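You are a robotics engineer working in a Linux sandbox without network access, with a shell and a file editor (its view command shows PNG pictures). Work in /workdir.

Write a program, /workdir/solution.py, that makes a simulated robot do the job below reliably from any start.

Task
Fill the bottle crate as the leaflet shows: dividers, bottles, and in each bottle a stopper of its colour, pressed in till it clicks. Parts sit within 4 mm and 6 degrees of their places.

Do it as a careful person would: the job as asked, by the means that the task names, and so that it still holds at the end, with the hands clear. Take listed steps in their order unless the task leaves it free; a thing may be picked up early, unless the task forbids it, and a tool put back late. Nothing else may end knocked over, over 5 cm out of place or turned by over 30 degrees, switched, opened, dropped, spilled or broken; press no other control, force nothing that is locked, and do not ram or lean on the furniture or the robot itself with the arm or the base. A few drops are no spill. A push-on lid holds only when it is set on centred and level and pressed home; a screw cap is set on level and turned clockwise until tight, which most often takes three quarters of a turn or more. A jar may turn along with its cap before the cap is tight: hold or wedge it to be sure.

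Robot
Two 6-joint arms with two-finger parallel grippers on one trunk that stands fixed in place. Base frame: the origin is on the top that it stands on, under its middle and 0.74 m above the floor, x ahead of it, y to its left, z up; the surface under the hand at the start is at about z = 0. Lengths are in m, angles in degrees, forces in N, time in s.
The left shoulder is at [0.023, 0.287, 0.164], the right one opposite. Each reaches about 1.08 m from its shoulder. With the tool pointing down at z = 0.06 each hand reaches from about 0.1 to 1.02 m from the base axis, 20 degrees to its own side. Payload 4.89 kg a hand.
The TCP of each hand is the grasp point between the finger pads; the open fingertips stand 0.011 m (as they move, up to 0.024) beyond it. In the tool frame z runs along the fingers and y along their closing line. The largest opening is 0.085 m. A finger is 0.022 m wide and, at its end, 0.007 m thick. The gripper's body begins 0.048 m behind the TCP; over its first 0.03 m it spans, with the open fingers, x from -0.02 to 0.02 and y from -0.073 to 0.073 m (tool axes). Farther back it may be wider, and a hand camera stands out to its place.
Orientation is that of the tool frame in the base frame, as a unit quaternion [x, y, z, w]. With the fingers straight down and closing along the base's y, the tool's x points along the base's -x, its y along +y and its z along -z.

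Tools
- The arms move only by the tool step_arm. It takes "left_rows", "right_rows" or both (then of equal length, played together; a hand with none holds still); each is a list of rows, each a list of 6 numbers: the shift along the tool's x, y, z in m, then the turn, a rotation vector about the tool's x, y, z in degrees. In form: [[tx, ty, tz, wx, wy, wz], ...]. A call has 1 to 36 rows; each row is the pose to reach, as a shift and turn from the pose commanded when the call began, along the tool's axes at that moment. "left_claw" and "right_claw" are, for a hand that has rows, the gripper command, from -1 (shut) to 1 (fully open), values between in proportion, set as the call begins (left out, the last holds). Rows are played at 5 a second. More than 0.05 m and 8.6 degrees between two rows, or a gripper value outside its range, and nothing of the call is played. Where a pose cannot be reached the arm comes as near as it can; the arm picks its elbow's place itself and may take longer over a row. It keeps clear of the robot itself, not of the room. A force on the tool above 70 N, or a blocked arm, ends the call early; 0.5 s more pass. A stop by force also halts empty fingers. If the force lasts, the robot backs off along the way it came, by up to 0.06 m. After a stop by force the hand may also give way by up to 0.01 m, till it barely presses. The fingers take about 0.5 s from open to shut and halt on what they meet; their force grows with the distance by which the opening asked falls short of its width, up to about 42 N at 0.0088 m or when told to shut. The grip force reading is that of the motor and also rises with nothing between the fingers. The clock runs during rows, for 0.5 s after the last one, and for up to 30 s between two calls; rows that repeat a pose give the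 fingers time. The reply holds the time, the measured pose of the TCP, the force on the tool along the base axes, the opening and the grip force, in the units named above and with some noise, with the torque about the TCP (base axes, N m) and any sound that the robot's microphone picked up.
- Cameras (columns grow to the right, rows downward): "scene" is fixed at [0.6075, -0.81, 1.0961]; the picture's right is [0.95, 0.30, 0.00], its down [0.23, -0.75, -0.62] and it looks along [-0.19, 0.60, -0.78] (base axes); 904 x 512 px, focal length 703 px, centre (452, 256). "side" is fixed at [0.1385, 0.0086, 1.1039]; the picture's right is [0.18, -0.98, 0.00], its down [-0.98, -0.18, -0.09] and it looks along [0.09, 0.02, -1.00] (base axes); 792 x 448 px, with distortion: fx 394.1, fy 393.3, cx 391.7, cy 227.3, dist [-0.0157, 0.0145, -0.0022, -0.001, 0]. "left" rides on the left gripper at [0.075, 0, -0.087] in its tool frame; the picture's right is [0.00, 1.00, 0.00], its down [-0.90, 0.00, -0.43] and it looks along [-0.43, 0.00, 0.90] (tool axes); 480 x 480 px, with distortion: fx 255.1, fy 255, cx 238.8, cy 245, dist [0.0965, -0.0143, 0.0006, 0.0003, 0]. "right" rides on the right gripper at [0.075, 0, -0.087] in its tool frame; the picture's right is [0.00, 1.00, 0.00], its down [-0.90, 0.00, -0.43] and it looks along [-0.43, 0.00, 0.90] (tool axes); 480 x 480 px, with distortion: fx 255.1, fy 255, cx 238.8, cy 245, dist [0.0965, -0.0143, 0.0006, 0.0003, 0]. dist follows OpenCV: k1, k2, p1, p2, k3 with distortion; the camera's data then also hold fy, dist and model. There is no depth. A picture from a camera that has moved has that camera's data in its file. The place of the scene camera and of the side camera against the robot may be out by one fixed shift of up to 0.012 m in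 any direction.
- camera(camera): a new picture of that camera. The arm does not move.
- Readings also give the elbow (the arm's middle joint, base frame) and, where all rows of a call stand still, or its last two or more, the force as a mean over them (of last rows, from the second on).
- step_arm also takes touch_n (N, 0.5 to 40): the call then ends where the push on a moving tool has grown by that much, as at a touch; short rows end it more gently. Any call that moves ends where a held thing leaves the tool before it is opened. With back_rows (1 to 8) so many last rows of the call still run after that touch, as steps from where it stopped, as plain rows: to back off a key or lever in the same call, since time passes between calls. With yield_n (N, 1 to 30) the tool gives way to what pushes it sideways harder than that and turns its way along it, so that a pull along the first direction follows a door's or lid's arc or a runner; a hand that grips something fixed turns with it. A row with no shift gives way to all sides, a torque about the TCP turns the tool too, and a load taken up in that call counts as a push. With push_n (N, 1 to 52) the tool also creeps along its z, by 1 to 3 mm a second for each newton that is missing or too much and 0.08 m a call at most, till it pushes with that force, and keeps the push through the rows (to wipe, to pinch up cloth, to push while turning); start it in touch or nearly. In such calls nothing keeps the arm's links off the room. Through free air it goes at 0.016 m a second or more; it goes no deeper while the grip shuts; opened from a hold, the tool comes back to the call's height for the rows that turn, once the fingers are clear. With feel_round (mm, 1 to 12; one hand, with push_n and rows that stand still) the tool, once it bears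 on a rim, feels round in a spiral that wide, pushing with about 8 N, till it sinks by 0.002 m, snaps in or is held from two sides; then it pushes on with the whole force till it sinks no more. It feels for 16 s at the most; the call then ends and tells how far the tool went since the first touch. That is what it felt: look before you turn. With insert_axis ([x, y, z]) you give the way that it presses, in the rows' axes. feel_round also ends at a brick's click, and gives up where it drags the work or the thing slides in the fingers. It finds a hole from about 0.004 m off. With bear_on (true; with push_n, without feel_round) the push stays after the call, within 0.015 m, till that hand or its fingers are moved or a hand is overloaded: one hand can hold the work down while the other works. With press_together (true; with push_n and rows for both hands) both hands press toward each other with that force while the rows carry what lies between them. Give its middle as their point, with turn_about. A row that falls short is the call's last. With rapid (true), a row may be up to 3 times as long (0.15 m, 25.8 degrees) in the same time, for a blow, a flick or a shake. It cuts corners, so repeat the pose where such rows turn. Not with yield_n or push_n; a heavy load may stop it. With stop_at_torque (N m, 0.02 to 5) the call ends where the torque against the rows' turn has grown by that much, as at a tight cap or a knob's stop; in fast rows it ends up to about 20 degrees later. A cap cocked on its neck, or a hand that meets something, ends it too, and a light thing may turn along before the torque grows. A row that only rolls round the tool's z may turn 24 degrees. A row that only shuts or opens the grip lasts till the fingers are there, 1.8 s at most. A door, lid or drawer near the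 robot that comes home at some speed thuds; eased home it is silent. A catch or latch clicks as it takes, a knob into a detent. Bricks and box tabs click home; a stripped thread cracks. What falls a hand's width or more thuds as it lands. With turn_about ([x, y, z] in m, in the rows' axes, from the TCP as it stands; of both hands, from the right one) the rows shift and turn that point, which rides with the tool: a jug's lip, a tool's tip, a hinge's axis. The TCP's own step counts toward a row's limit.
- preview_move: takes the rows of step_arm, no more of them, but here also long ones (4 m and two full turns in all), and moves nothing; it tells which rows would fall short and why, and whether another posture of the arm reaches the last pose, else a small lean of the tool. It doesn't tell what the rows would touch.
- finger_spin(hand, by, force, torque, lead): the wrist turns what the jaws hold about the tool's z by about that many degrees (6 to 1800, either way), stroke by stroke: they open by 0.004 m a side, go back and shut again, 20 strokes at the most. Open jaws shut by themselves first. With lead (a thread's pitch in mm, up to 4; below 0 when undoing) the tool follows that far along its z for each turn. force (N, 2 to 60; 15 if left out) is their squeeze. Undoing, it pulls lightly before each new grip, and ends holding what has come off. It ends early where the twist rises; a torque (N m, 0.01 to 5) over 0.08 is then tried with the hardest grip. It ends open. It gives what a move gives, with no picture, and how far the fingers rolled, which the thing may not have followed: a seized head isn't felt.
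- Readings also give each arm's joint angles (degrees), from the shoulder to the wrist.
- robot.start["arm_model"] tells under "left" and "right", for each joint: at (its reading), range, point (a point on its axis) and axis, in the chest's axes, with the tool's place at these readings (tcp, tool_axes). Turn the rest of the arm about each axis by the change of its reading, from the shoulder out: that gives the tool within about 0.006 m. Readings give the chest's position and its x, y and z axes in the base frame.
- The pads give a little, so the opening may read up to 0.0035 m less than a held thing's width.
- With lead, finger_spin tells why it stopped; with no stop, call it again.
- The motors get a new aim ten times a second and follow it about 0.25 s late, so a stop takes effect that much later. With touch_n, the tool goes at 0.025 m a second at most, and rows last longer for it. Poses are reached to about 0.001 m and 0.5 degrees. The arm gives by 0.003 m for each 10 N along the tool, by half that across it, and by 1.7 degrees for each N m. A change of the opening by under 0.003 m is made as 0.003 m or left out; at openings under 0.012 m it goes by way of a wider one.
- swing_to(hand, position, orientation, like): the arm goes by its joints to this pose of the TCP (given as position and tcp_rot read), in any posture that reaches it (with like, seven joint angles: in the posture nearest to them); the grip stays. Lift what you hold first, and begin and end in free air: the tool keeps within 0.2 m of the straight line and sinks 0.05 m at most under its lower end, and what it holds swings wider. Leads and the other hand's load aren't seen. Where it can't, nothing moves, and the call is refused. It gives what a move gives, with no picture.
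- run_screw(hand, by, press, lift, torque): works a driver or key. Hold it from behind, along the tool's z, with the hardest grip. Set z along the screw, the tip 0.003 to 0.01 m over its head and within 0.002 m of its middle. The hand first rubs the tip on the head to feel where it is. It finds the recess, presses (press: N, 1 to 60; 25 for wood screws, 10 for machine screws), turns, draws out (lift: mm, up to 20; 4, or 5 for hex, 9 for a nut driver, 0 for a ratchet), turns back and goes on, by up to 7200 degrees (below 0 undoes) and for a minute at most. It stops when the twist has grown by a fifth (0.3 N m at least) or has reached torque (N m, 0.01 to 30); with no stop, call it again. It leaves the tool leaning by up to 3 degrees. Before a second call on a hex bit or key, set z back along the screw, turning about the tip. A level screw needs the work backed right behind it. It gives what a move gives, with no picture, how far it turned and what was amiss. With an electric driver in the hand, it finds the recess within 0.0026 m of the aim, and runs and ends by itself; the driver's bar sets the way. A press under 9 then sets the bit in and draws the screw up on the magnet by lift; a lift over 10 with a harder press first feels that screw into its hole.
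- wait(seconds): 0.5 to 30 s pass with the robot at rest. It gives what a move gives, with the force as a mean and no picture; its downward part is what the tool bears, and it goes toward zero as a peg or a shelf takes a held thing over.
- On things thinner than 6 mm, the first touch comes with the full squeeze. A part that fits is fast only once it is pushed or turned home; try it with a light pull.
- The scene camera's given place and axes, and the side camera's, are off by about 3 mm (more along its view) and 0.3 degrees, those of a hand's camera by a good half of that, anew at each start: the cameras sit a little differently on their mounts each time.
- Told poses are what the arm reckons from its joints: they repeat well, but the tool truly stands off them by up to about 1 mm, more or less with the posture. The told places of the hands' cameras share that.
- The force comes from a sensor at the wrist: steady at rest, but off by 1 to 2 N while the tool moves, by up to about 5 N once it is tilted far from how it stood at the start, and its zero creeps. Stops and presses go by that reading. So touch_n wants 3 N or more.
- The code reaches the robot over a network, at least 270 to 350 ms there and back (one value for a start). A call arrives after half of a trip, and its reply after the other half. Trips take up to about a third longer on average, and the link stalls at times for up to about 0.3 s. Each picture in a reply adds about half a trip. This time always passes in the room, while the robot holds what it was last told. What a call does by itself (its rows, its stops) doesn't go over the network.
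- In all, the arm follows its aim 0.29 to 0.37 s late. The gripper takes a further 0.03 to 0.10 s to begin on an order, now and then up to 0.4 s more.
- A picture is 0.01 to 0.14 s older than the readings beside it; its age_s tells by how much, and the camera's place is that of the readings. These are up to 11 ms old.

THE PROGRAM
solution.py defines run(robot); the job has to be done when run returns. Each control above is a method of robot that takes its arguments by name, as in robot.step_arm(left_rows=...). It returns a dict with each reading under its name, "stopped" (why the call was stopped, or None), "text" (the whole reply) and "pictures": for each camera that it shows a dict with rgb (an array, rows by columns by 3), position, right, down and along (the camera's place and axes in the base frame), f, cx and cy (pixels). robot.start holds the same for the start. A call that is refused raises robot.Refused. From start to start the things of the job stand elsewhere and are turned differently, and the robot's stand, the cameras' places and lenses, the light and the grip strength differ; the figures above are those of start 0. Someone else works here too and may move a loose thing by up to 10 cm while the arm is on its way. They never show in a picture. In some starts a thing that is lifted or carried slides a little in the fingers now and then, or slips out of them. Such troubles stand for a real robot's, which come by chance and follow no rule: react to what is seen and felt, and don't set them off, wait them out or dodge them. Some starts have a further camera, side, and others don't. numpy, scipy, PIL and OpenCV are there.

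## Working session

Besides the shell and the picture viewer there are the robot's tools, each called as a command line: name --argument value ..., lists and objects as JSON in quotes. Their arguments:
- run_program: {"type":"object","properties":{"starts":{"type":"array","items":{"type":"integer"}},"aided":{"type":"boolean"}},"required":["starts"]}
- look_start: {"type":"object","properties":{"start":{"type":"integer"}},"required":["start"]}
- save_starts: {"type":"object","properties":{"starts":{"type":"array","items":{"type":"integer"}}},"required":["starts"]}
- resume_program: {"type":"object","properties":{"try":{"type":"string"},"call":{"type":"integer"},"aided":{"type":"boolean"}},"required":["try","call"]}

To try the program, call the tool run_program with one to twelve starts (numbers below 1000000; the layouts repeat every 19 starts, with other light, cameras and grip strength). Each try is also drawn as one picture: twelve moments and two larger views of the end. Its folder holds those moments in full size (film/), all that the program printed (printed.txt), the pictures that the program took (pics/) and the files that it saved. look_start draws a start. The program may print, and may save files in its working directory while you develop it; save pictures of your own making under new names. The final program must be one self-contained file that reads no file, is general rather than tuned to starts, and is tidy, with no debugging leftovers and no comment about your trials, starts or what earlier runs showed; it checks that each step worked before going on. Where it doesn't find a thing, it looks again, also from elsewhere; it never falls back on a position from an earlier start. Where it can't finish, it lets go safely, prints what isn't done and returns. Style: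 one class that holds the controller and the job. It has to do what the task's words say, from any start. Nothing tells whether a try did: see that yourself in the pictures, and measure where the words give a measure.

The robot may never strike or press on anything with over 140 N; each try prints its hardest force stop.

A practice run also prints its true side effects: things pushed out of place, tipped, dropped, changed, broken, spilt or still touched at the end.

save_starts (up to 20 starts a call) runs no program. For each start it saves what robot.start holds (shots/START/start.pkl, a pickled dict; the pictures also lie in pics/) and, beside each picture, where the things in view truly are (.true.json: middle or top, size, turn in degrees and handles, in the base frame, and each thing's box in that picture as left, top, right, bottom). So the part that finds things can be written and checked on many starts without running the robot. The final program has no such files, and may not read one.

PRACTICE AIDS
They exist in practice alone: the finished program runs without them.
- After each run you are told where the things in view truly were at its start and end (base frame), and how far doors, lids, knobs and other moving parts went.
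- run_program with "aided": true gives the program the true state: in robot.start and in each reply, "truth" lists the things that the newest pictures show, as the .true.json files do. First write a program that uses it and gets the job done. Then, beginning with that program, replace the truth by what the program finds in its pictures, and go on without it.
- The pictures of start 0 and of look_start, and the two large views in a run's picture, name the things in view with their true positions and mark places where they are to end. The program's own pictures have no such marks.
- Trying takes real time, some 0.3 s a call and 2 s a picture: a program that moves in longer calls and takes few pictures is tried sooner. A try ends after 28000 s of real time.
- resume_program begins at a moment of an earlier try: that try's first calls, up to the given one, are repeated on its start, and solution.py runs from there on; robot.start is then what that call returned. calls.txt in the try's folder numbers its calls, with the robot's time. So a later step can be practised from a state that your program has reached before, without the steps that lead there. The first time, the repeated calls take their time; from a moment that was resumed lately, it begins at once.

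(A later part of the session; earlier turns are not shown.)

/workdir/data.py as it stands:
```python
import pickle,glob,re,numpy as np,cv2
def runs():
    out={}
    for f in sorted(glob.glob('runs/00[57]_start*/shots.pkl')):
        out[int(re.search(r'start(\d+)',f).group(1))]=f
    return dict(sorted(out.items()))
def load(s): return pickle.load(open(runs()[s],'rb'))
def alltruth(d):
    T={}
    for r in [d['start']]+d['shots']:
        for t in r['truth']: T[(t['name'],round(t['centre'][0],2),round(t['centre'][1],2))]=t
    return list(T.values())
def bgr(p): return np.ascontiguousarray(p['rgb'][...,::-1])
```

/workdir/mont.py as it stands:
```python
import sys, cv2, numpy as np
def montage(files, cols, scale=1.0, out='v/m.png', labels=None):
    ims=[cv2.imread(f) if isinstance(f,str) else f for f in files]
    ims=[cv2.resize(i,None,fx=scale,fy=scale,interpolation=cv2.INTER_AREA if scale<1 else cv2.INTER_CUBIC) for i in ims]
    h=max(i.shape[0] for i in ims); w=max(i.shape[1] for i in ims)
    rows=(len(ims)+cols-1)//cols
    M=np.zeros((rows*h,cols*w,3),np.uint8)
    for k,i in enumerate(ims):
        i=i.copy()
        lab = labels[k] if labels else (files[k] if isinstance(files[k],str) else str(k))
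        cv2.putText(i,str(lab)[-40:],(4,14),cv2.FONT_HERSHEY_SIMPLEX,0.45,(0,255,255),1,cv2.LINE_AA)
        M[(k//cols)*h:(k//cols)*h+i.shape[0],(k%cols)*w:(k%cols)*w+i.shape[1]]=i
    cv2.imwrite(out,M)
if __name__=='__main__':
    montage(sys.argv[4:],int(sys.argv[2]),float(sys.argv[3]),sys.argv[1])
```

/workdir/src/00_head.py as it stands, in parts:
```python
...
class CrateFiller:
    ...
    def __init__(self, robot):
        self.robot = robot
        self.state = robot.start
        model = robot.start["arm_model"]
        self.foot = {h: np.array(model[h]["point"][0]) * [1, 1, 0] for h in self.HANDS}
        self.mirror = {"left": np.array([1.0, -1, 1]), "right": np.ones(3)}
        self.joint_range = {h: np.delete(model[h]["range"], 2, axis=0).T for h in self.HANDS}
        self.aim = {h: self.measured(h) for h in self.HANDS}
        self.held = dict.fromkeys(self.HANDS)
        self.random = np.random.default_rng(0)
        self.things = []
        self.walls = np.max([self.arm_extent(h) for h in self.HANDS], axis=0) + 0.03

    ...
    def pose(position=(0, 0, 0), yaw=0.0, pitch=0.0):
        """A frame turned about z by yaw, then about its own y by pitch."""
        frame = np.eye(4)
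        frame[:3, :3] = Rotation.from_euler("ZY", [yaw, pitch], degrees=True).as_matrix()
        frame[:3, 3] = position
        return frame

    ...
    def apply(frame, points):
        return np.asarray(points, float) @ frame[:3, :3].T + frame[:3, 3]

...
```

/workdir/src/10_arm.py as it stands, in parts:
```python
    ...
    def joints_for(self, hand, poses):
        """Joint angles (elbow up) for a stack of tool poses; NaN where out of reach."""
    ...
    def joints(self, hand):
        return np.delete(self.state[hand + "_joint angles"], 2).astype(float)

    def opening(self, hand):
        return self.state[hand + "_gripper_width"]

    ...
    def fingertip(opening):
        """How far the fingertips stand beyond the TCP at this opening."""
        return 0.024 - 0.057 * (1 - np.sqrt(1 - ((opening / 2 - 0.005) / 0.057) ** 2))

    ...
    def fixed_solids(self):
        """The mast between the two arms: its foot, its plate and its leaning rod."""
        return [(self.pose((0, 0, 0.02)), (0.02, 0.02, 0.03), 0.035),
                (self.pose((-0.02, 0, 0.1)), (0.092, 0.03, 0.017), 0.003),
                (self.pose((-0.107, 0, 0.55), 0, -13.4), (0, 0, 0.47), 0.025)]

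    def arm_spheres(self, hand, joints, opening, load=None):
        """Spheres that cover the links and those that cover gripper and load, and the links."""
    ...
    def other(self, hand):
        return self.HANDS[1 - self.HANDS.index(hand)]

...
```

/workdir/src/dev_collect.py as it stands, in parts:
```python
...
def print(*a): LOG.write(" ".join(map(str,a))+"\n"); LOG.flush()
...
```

View /workdir/v/m.png

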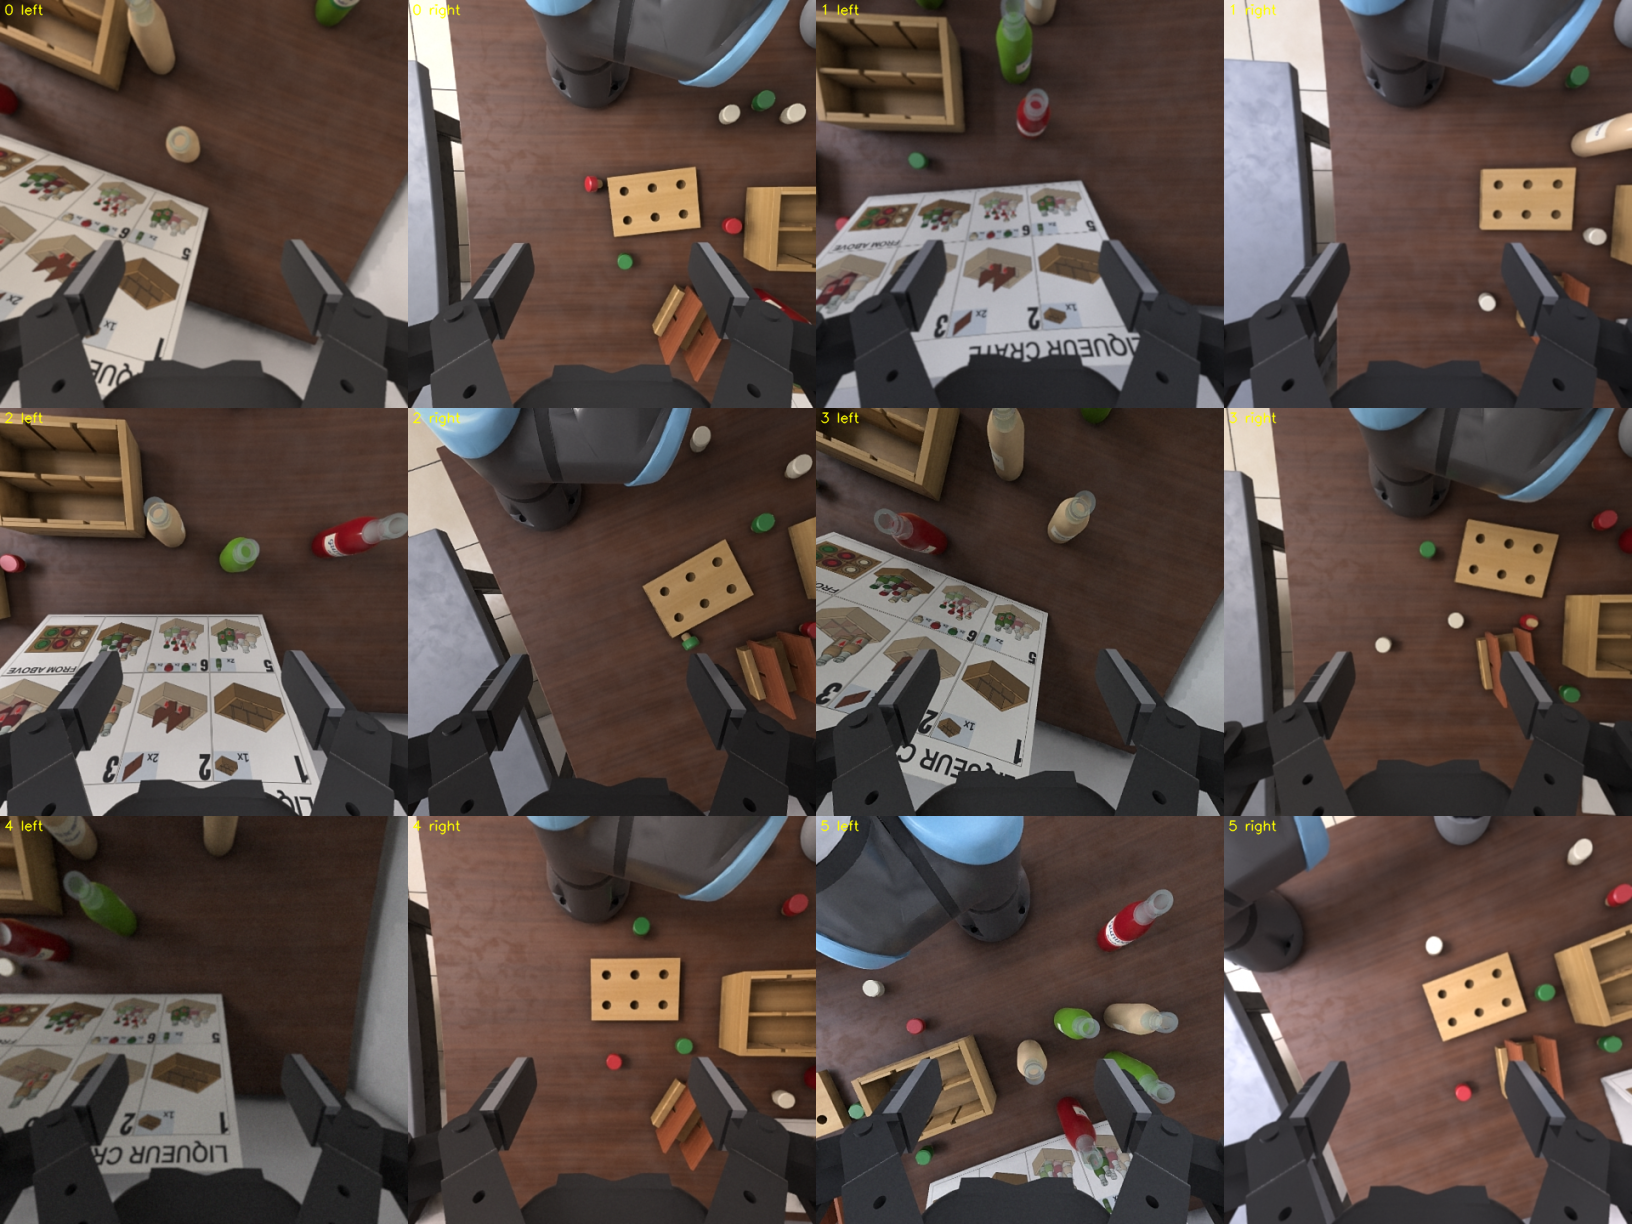

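View /workdir/v/m2.png

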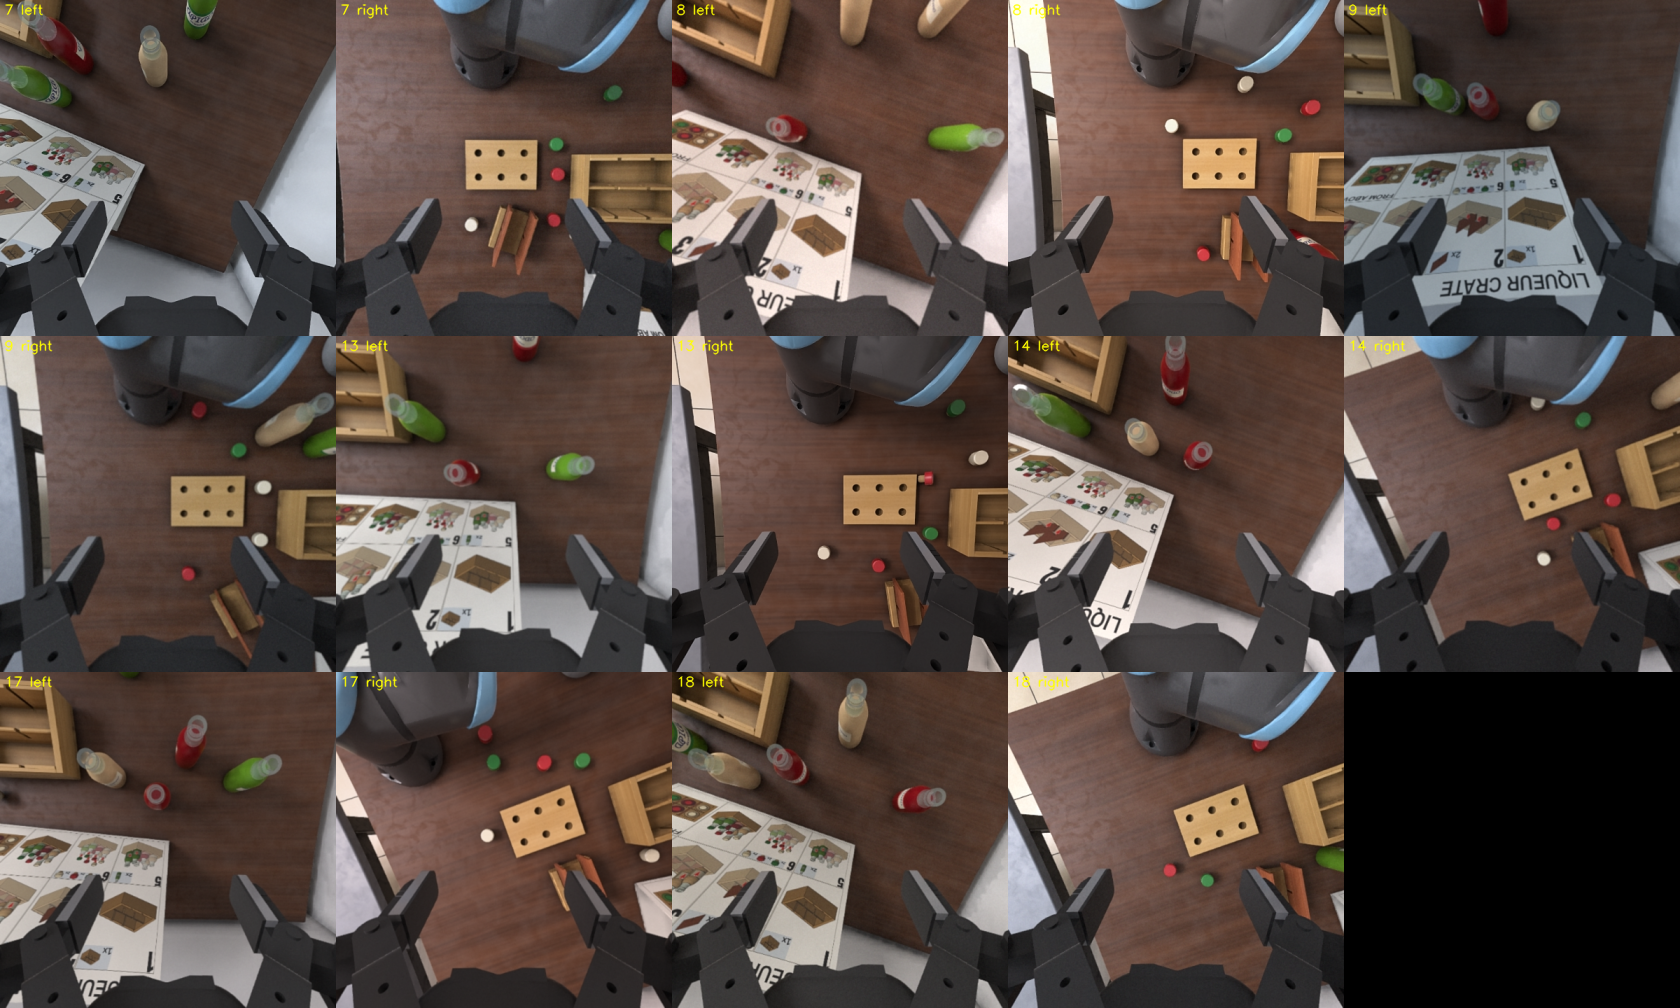

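```bash
cd /workdir && python3 - <<'EOF'
import sys; sys.path.insert(0,'/workdir')
from data import *; from mont import montage
ims=[];labs=[]
for s,tags in ((0,['crate','divider','cream liq','red stop']),(4,['crate','divider','green liq','cream stop']),(8,['crate','divider','red liq','green stop'])):
    d=load(s)
    for t in tags:
        x=[x for x in d['shots'] if t in x['tag']][-1 if 'stop' in t else 0]
        ims.append(bgr(x['pic'])); labs.append(f"{s} {x['hand']} {x['tag']}")
montage(ims,4,1,'v/m.png',labs)
EOF
ls runs/004_start1
```

```text
b0.pkl
b0.png
b1.pkl
b1.png
b2.pkl
b2.png
b3.pkl
b3.png
b4.pkl
b4.png
b5.pkl
b5.png
calls.txt
d0a.pkl
d0a.png
d0b.pkl
d0b.png
d0c.pkl
d0c.png
d0d.pkl
d0d.png
d1a.pkl
d1a.png
d1b.pkl
d1b.png
d1c.pkl
d1c.png
d1d.pkl
d1d.png
d2.pkl
d2.png
film
film.png
pics
printed.txt
s0.pkl
s0.png
s1.pkl
s1.png
s2.pkl
s2.png
s3.pkl
s3.png
s4.pkl
s4.png
s5.pkl
s5.png
sideL0.pkl
sideL0.png
sideR0.pkl
sideR0.png
sideR1.pkl
sideR1.png
sideR2.pkl
sideR2.png
solution.py
```

View /workdir/v/m.png

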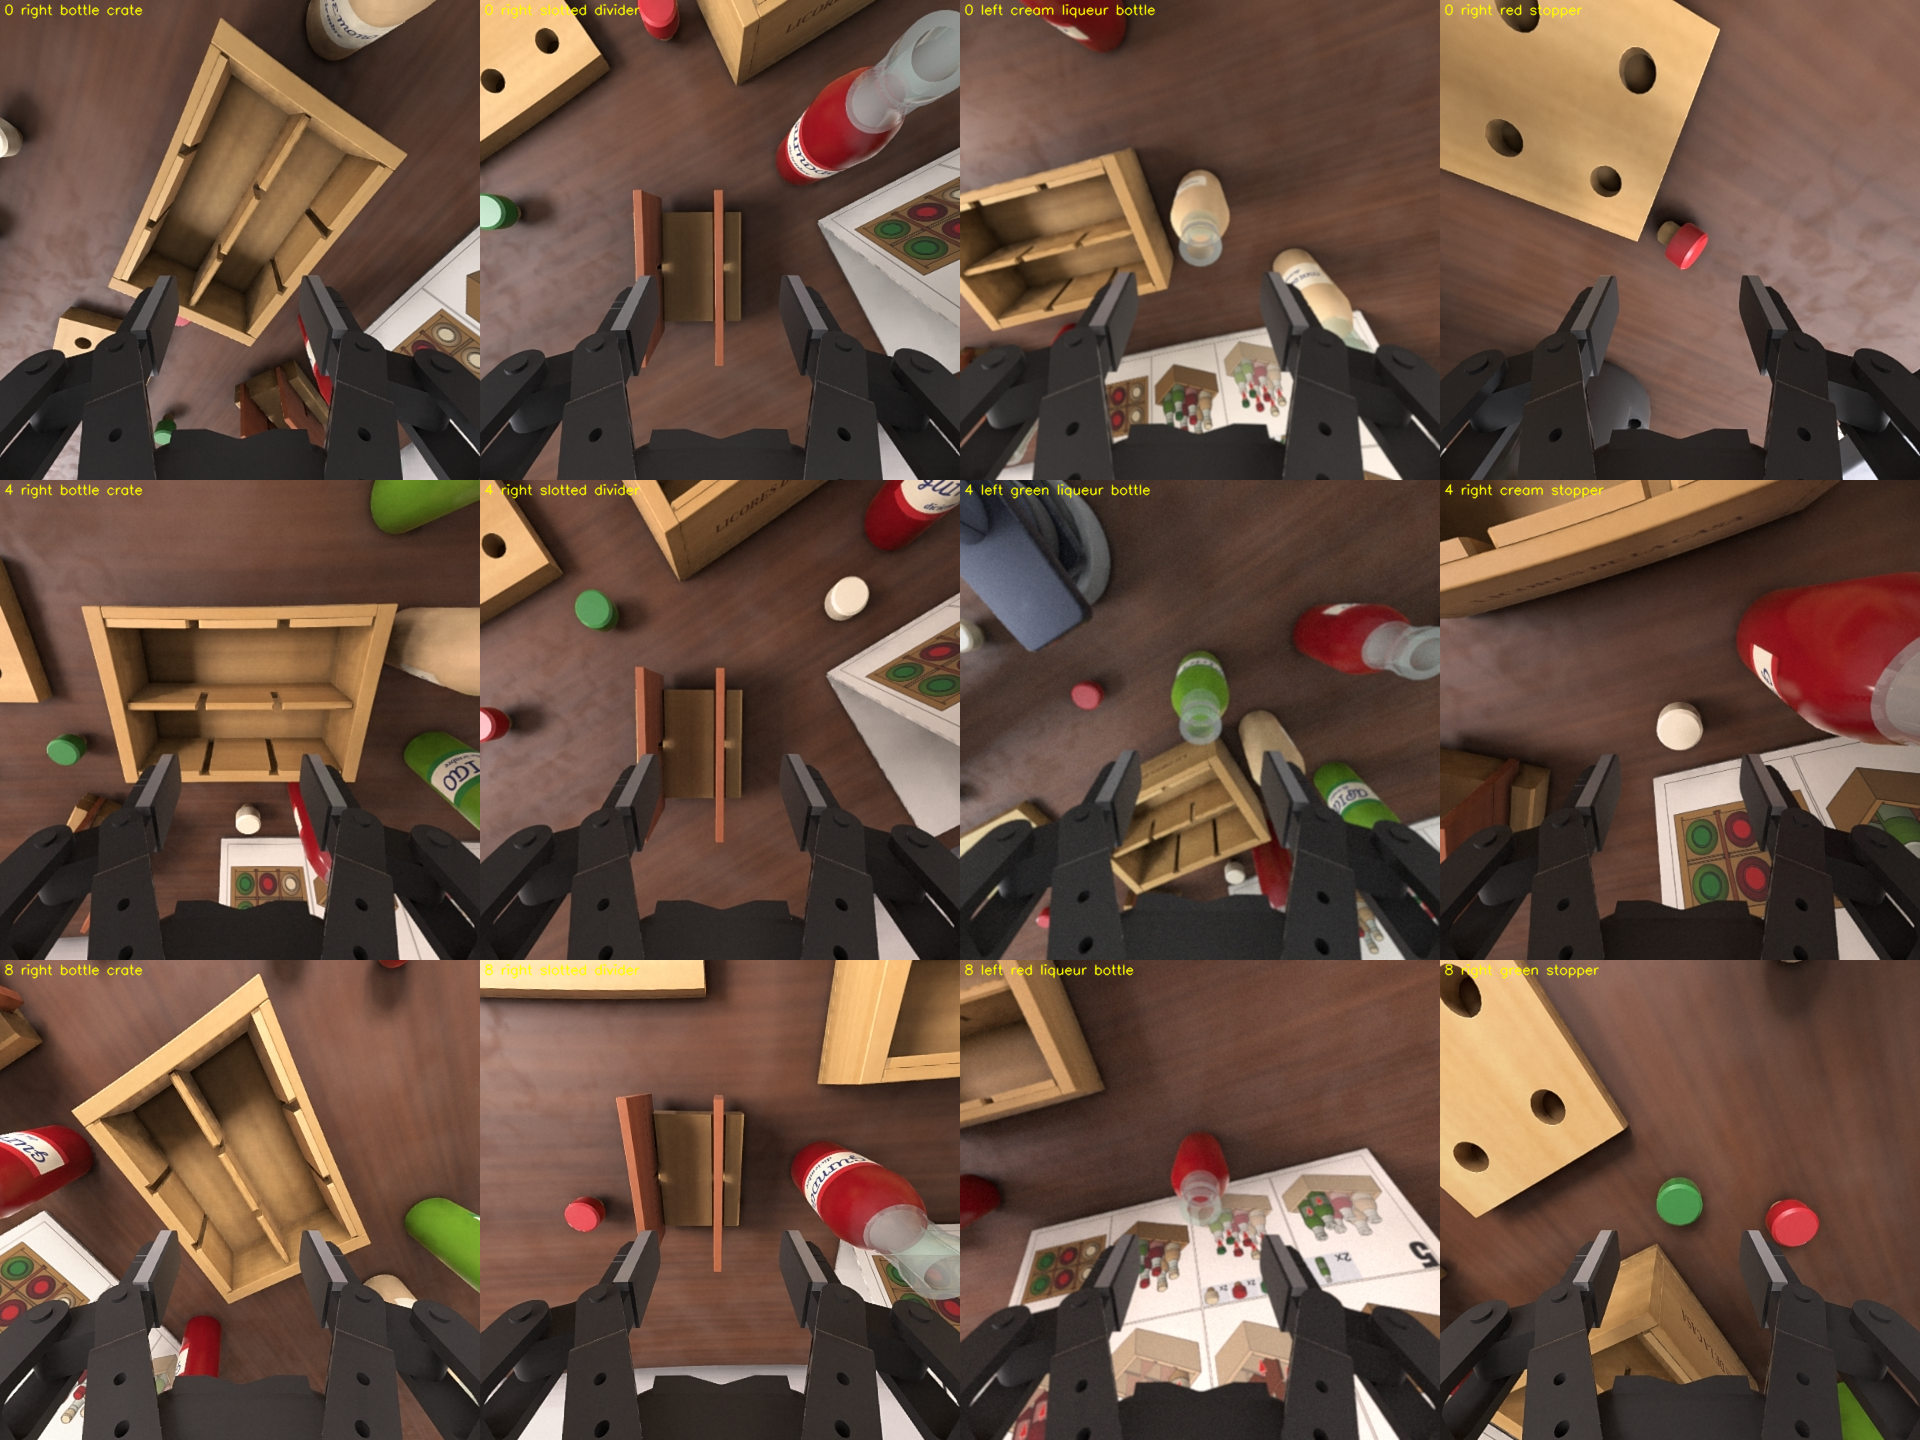

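```bash
cd /workdir && df -h . | tail -1 && python3 - <<'EOF'
from data import *
for s in (0,2,13,3):
    d=load(s)
    for t in alltruth(d):
        if t['tilt']: print(s,t)
d=load(4)
print([t for t in alltruth(d) if 'crate' in t['name'] or 'block' in t['name'] or 'leaf' in t['name']])
st=d['shots'][3]['state']; print({k:v for k,v in st.items() if k!='text'}); print(st['text'])
for s in runs():
    d=load(s); T=alltruth(d); print(s,[(t['name'][-5:],t['centre'][:2],t['yaw']) for t in T if t['name'].split()[-1] in('crate','block')])
EOF
python3 mont.py v/m.png 4 1 runs/004_start1/{d0a,d0b,d1d,d2,b1,b5,s0,s4}.png
```

```text
/dev/vda        252G  2.0G   80G   3% /
0 {'name': 'red stopper', 'centre': [0.28, -0.414, 0.013], 'size': [0.03, 0.03, 0.03], 'yaw': 177.0, 'tilt': 62, 'foot_top_z': [-0.009, 0.036]}
2 {'name': 'green stopper', 'centre': [0.43, -0.25, 0.013], 'size': [0.03, 0.03, 0.03], 'yaw': 106.0, 'tilt': 62, 'foot_top_z': [-0.009, 0.036]}
13 {'name': 'red stopper', 'centre': [0.264, -0.177, 0.013], 'size': [0.03, 0.03, 0.03], 'yaw': -110.0, 'tilt': 62, 'foot_top_z': [-0.009, 0.036]}
3 {'name': 'red stopper', 'centre': [0.342, -0.185, 0.015], 'size': [0.03, 0.03, 0.03], 'yaw': -169.0, 'tilt': 180, 'foot_top_z': [0.0, 0.03]}
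[{'name': 'leaflet', 'centre': [0.619, 0.125, 0.133], 'size': [0.42, 0.193, 0.265], 'yaw': -89.0, 'tilt': 0, 'foot_top_z': [0.0, 0.265]}, {'name': 'bottle crate', 'centre': [0.31, -0.06, 0.035], 'size': [0.204, 0.142, 0.07], 'yaw': -90.0, 'tilt': 0, 'foot_top_z': [0.0, 0.07]}, {'name': 'stopper block', 'centre': [0.264, -0.335, 0.01], 'size': [0.17, 0.118, 0.02], 'yaw': -90.0, 'tilt': 0, 'foot_top_z': [0.0, 0.02]}]
{'stopped': None, 't': 10.4, 'left_position': [0.2997, 0.2, 0.3403], 'left_tcp_rot': [0.171, 0.97, 0.03, -0.171], 'left_wrist_force': [0.3, -0.4, -0.9], 'left_torque': [0.11, 0.07, -0.04], 'left_gripper_width': 0.0853, 'left_grip_force': 0.0, 'left_joint angles': [18.6, -14.3, 0.0, 100.5, 66.2, 90.5, -1.3], 'left_elbow': [-0.0421, 0.4469, 0.5761], 'right_position': [0.4711, -0.336, 0.4055], 'right_tcp_rot': [0.0, 0.985, 0.002, -0.174], 'right_wrist_force': [0.5, -0.8, -0.6], 'right_torque': [0.18, 0.07, -0.06], 'right_gripper_width': 0.0853, 'right_grip_force': 0.1, 'right_joint angles': [-6.0, 0.6, 0.0, 78.0, 58.7, 91.8, -5.7], 'right_elbow': [0.065, -0.4131, 0.5889], "left joints allow a turn about the tool's z of": [170.0, -170.0], 'chest position': [0.0002, -0.0, 0.1639], 'chest axes': [[1.0, 0.0001, 0.0], [-0.0001, 1.0, 0.0], [0.0, 0.0, 1.0]]}
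t: 10.4
left_position: [0.2997, 0.2, 0.3403]
left_tcp_rot: [0.171, 0.97, 0.03, -0.171]
left_wrist_force: [0.3, -0.4, -0.9]
left_torque: [0.11, 0.07, -0.04]
left_gripper_width: 0.0853
left_grip_force: 0.0
left_joint angles: [18.6, -14.3, 0.0, 100.5, 66.2, 90.5, -1.3]
left_elbow: [-0.0421, 0.4469, 0.5761]
right_position: [0.4711, -0.336, 0.4055]
right_tcp_rot: [0.0, 0.985, 0.002, -0.174]
right_wrist_force: [0.5, -0.8, -0.6]
right_torque: [0.18, 0.07, -0.06]
right_gripper_width: 0.0853
right_grip_force: 0.1
right_joint angles: [-6.0, 0.6, 0.0, 78.0, 58.7, 91.8, -5.7]
right_elbow: [0.065, -0.4131, 0.5889]
left joints allow a turn about the tool's z of: [170.0, -170.0]
chest position: [0.0002, -0.0, 0.1639]
chest axes: [[1.0, 0.0001, 0.0], [-0.0001, 1.0, 0.0], [0.0, 0.0, 1.0]]
0 [('block', [0.317, -0.297], -83.0), ('crate', [0.36, -0.01], -90.0)]
1 [('crate', [0.36, 0.09], -90.0), ('block', [0.314, -0.185], -90.0)]
2 [('block', [0.34, -0.206], -81.0), ('crate', [0.36, 0.09], -90.0)]
3 [('crate', [0.36, -0.01], -90.0), ('block', [0.219, -0.24], -101.0)]
4 [('crate', [0.31, -0.06], -90.0), ('block', [0.264, -0.335], -90.0)]
5 [('crate', [0.36, 0.19], -90.0), ('block', [0.314, -0.085], -90.0)]
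7 [('block', [0.314, -0.385], -90.0), ('crate', [0.36, -0.11], -90.0)]
8 [('crate', [0.36, -0.01], -90.0), ('block', [0.314, -0.285], -90.0)]
9 [('crate', [0.36, -0.01], -90.0), ('block', [0.314, -0.285], -90.0)]
13 [('crate', [0.36, -0.01], -90.0), ('block', [0.314, -0.285], -90.0)]
14 [('block', [0.314, -0.335], -90.0), ('crate', [0.36, -0.06], -90.0)]
17 [('crate', [0.36, 0.09], -90.0), ('block', [0.314, -0.185], -90.0)]
18 [('crate', [0.36, -0.11], -90.0), ('block', [0.314, -0.385], -90.0)]
```

View /workdir/v/m.png

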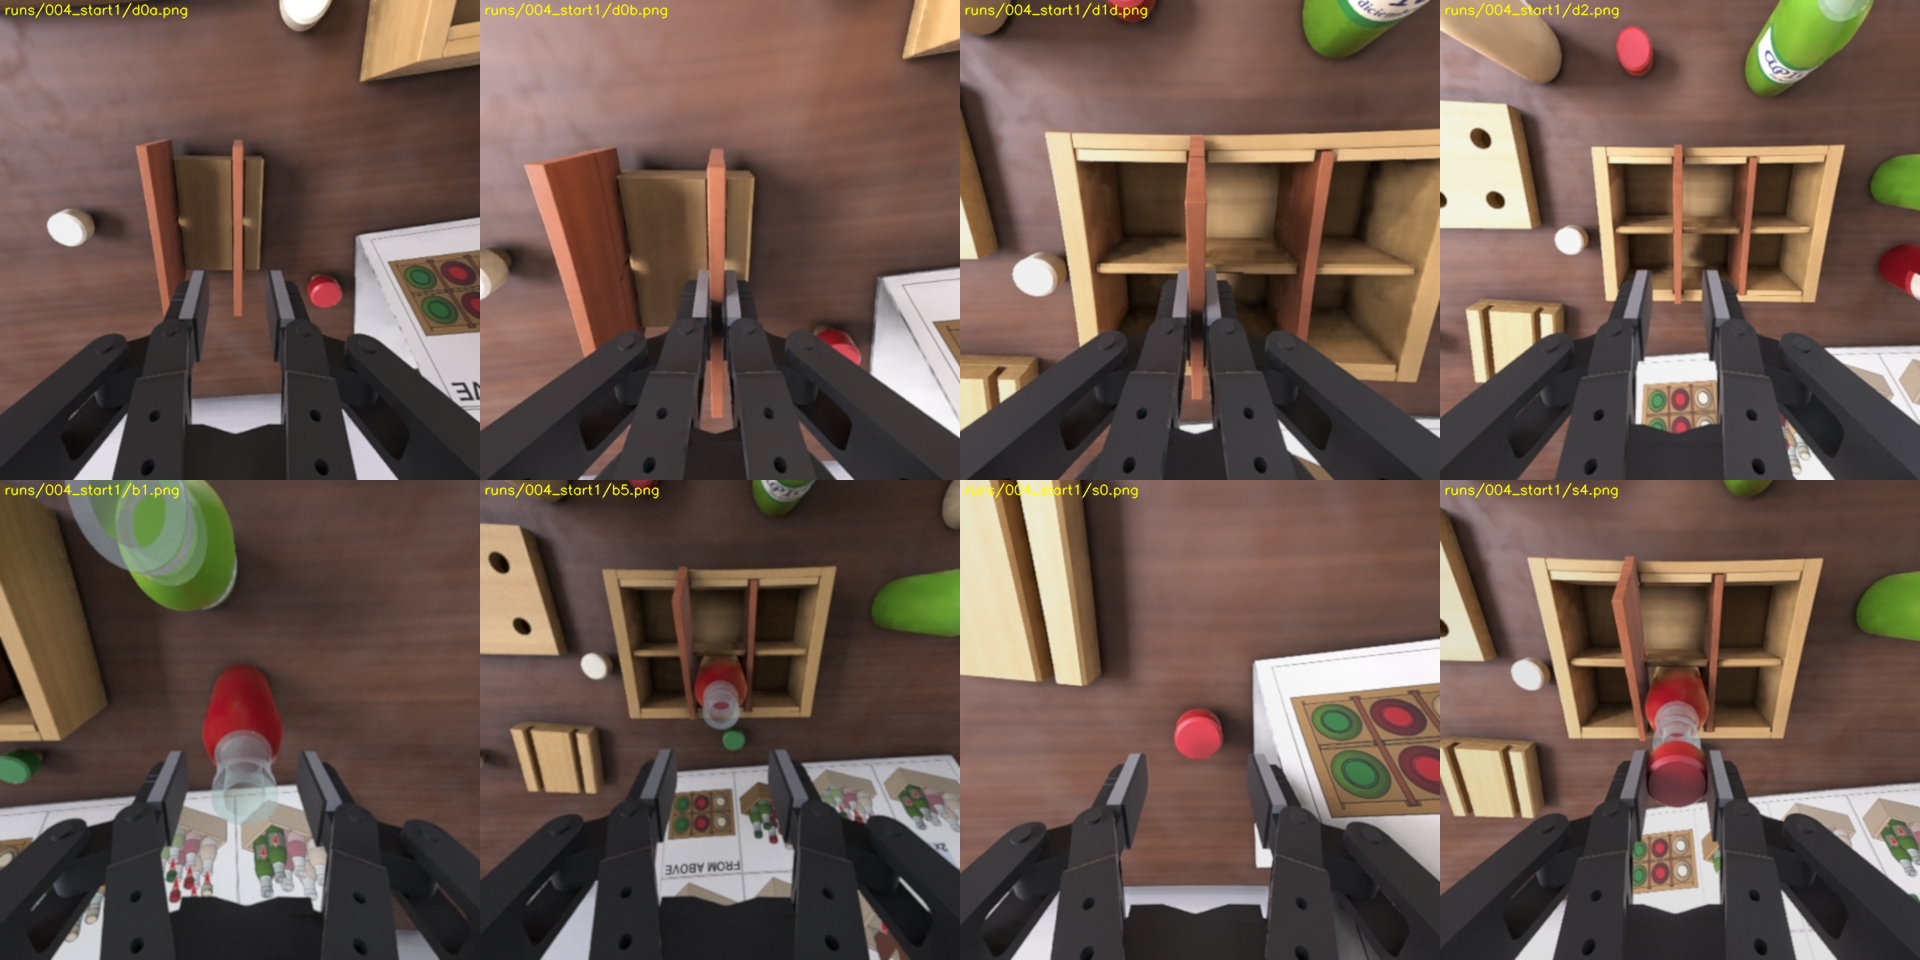

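```bash
cd /workdir && cat > src/20_view.py <<'EOF'

    # ------------------------------------------------------------------ cameras

    @classmethod
    def lens_pose(cls, picture):
        frame = cls.pose(picture["position"])
        axes = np.array([picture["right"], picture["down"], picture["along"]]).T
        frame[:3, :3] = Rotation.from_matrix(axes).as_matrix()
        return frame

    def view_from(self, hand, joints, tool):
        """What a hand's camera covers from a posture; free marks the pixels clear of the robot."""
        optics = self.robot.start["pictures"][hand]
        view = SimpleNamespace(hand=hand, tool=tool, lens=tool @ self.mount[hand], optics=optics)
        second = self.other(hand)
        links = self.arm_spheres(hand, joints, 0)[0][0, :-4]
        far = self.arm_spheres(second, self.joints(second), self.opening(second))
        mast = [(*self.apply(frame, np.multiply(half, (x, 0, z))), radius + half[1])
                for frame, half, radius in self.fixed_solids()
                for x in np.linspace(-1, 1, int(half[0] / 0.02) + 1)
                for z in np.linspace(-1, 1, int(half[2] / 0.015) + 1)]
        spheres = np.r_[links, far[0][0], far[1][0, :4], mast, [(*f, 0.085) for f in self.foot.values()]]
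        turns = np.linspace(0, 2 * np.pi, 10, endpoint=False)[:, None, None]
        sight = spheres[:, :3] - view.lens[:3, 3]
        first = self.unit(np.cross(sight, view.lens[:3, 0]))
        rims = spheres[:, :3] + 1.15 * spheres[:, 3:] * (
            np.cos(turns) * first + np.sin(turns) * self.unit(np.cross(sight, first)))
        ahead = sight @ view.lens[:3, 2] > 0.3 * np.linalg.norm(sight, axis=1)
        shapes = list(rims.transpose(1, 0, 2)[ahead])
        shapes += [self.apply(tool, shape) for shape in self.gripper_shapes(self.opening(hand))]
        view.free = ~self.paint(view, shapes)
        return view

    @classmethod
    def gripper_shapes(cls, opening):
        """The gripper as its own camera sees it: convex pieces in the tool frame."""
        tip, half = cls.fingertip(opening), opening / 2
        shapes = [list(itertools.product((-0.02, 0.033), (-0.045, 0.045), (-0.075, -0.066))),
                  list(itertools.product((-0.018, 0.018), (-0.03, 0.03), (-0.066, -0.049)))]
        for s in (-1, 1):
            pieces = ((0.012, [(half - 0.0008, tip + 0.001), (half + 0.009, tip + 0.001),
                               (half + 0.016, tip - 0.04), (half - 0.0008, tip - 0.04)]),
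                      (0.021, [(half - 0.001, tip - 0.042), (half + 0.011, tip - 0.038),
                               (half + 0.016, tip - 0.046), (0.024, -0.062), (0.005, -0.062)]),
                      (0.015, [(half + 0.008, tip - 0.038), (half + 0.031, tip - 0.039),
                               (0.08, -0.07), (0.024, -0.07)]))
            shapes += [[(x, s * y, z) for x in (-depth, depth) for y, z in outline]
                       for depth, outline in pieces]
        return shapes

    @staticmethod
    def unit(vectors):
        return vectors / np.maximum(np.linalg.norm(vectors, axis=-1, keepdims=True), 1e-12)

    @staticmethod
    def project(view, points):
        """Column and row of points in a view."""
        optics = view.optics
        local = (np.asarray(points, float) - view.lens[:3, 3]) @ view.lens[:3, :3]
        depth = np.maximum(local[..., 2], 0.002)
        x, y = local[..., 0] / depth, local[..., 1] / depth
        k1, k2, p1, p2, k3 = optics.get("dist", np.zeros(5))
        r2 = np.minimum(x * x + y * y, 2.5)
        gain = 1 + r2 * (k1 + r2 * (k2 + r2 * k3))
        xy = np.clip(x * y, -2.5, 2.5)
        u = x * gain + 2 * p1 * xy + p2 * (r2 + 2 * np.minimum(x * x, 2.5))
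        v = y * gain + 2 * p2 * xy + p1 * (r2 + 2 * np.minimum(y * y, 2.5))
        return np.stack([optics["f"] * u + optics["cx"],
                         optics.get("fy", optics["f"]) * v + optics["cy"]], axis=-1)

    def paint(self, view, shapes):
        """The pixels that convex shapes, each given by its corners, cover."""
        canvas = np.zeros(view.optics["rgb"].shape[:2], np.uint8)
        for shape in shapes:
            corners = np.clip(self.project(view, shape), -3000, 3000)
            cv2.fillConvexPoly(canvas, cv2.convexHull(np.int32(np.round(corners * 8))), 1, shift=3)
        return canvas.astype(bool)

    @staticmethod
    def sample(image, pixels):
        """Values of an image at a grid of pixels; zero outside of it."""
        return cv2.remap(np.float32(image), np.float32(np.clip(pixels, -9, 9999)), None, cv2.INTER_LINEAR)
EOF
python3 - <<'EOF'
import re
s=open('/workdir/src/00_head.py').read()
s=s.replace("""        self.held = dict.fromkeys(self.HANDS)
""","""        self.mount = {h: np.linalg.solve(self.aim[h], self.lens_pose(robot.start["pictures"][h]))
                      for h in self.HANDS}
        self.held = dict.fromkeys(self.HANDS)
""")
open('/workdir/src/00_head.py','w').write(s)
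EOF
cat >> data.py <<'EOF'
from types import SimpleNamespace
def filler(d,cls=None):
    import core
    return (cls or core.CrateFiller)(SimpleNamespace(start=d['start']))
EOF
./mk probe; cat > t_mask.py <<'EOF'
from data import *; from mont import montage
import cam
ims=[]
def ov(c,p,h):
    tool=c.lens_pose(p)@np.linalg.inv(c.mount[h]); v=c.view_from(h,c.joints(h),tool)
    im=bgr(p).copy(); im=np.uint8(255*(im/255)**0.7); cs,_=cv2.findContours(np.uint8(~v.free),cv2.RETR_LIST,cv2.CHAIN_APPROX_NONE); cv2.drawContours(im,cs,-1,(0,255,0),1); return im
for s,k in ((0,6),(5,3),(4,15),(8,12)):
    d=load(s); c=filler(d); x=d['shots'][k]; c.state=x['state']; ims.append(ov(c,x['pic'],x['hand']))
d=load(1); c=filler(d)
for n,w in (('d0a',.034),('d1d',.006),('b1',.05),('s4',.03)):
    p,r=cam.load(f'runs/004_start1/{n}.pkl'); c.state=dict(d['shots'][-1]['state']); h=list(r['pictures'])[0]
    c.state[h+'_gripper_width']=w
    q=c.joints_for(h,c.lens_pose(p)@np.linalg.inv(c.mount[h]))[0]; c.state[h+'_joint angles']=np.insert(q,2,0); c.state[c.other(h)+'_joint angles']=[-100,0,0,80,80,90,0]
    ims.append(ov(c,p,h))
montage(ims,4,1,'v/m.png')
EOF
python3 t_mask.py
```

```text
(no output)
```

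View /workdir/v/m.png

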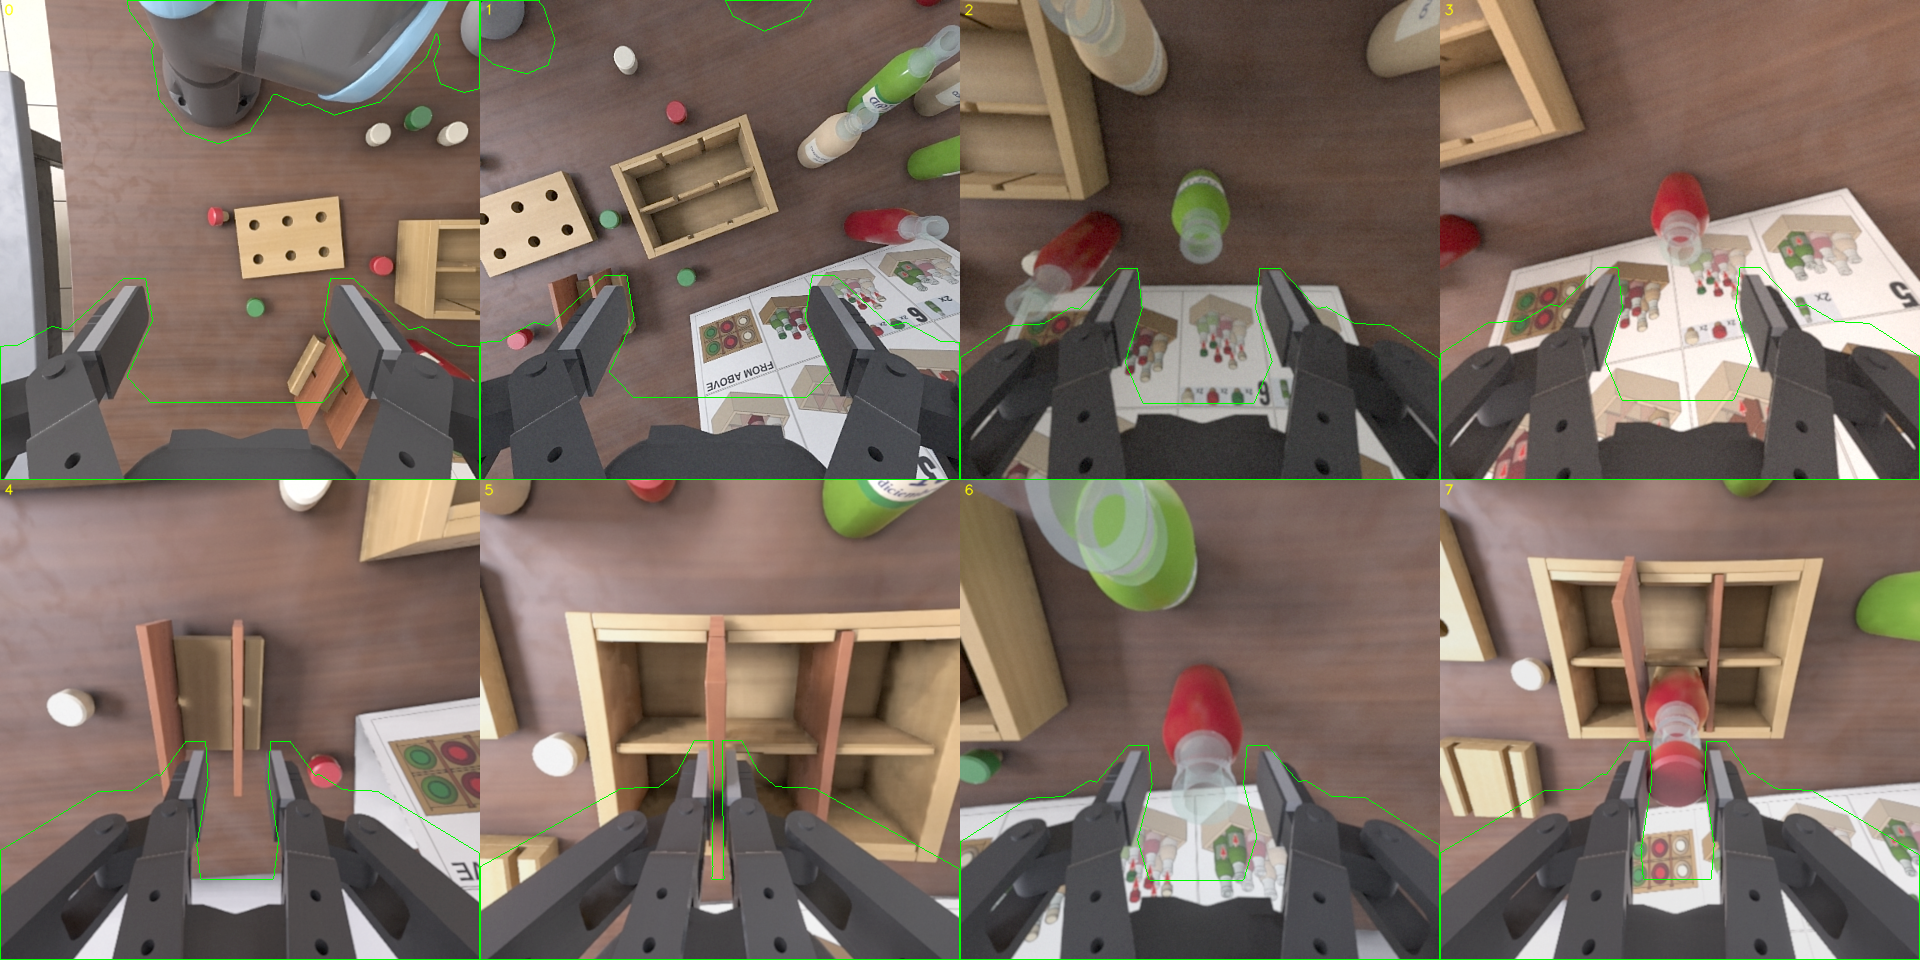

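```bash
cd /workdir && cat > t_tip.py <<'EOF'
from data import *; from mont import montage
import cam
ims=[]
def ov(c,p,h,w):
    tool=c.lens_pose(p)@np.linalg.inv(c.mount[h]); 
    v=SimpleNamespace(lens=c.lens_pose(p),optics=p)
    im=bgr(p).copy(); im=np.uint8(255*(im/255)**0.6)
    half=w/2; tip=c.fingertip(w)
    u0=int(c.project(v,c.apply(tool,[0.011,-half,tip]))[0])-70; v0=255; S=4
    im=cv2.resize(im[v0:v0+150,u0:u0+100],None,fx=S,fy=S,interpolation=cv2.INTER_CUBIC)
    for dz,col in ((0,(0,255,0)),(-0.005,(0,255,255)),(-0.0375,(255,0,255))):
      for x in (-0.011,0.011):
        for y in (0,0.007):
            q=(c.project(v,c.apply(tool,[x,-half-y,tip+dz]))-[u0,v0]+0.5)*S
            cv2.circle(im,tuple(np.int32(q)),3,col,-1)
    print(h,np.round(c.mount[h][:3,3],4),w,tip)
    return im
for s,k in ((0,6),(8,12)):
    d=load(s); c=filler(d); x=d['shots'][k]; ims.append(ov(c,x['pic'],x['hand'],x['state'][x['hand']+'_gripper_width']))
d=load(1); c=filler(d)
for n,w in (('d1d',.006),('s4',.03)):
    p,r=cam.load(f'runs/004_start1/{n}.pkl'); h=list(r['pictures'])[0]
    ims.append(ov(c,p,h,w))
montage(ims,4,1,'v/m.png')
EOF
python3 t_tip.py
```

```text
right [ 0.0755  0.0005 -0.0883] 0.0852 0.009839701212776913
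left [ 0.0743  0.0004 -0.0879] 0.0603 0.01815151512907511
right [ 0.0743  0.0004 -0.088 ] 0.006 0.023964901474504457
right [ 0.0743  0.0004 -0.088 ] 0.03 0.023115951386392802
```

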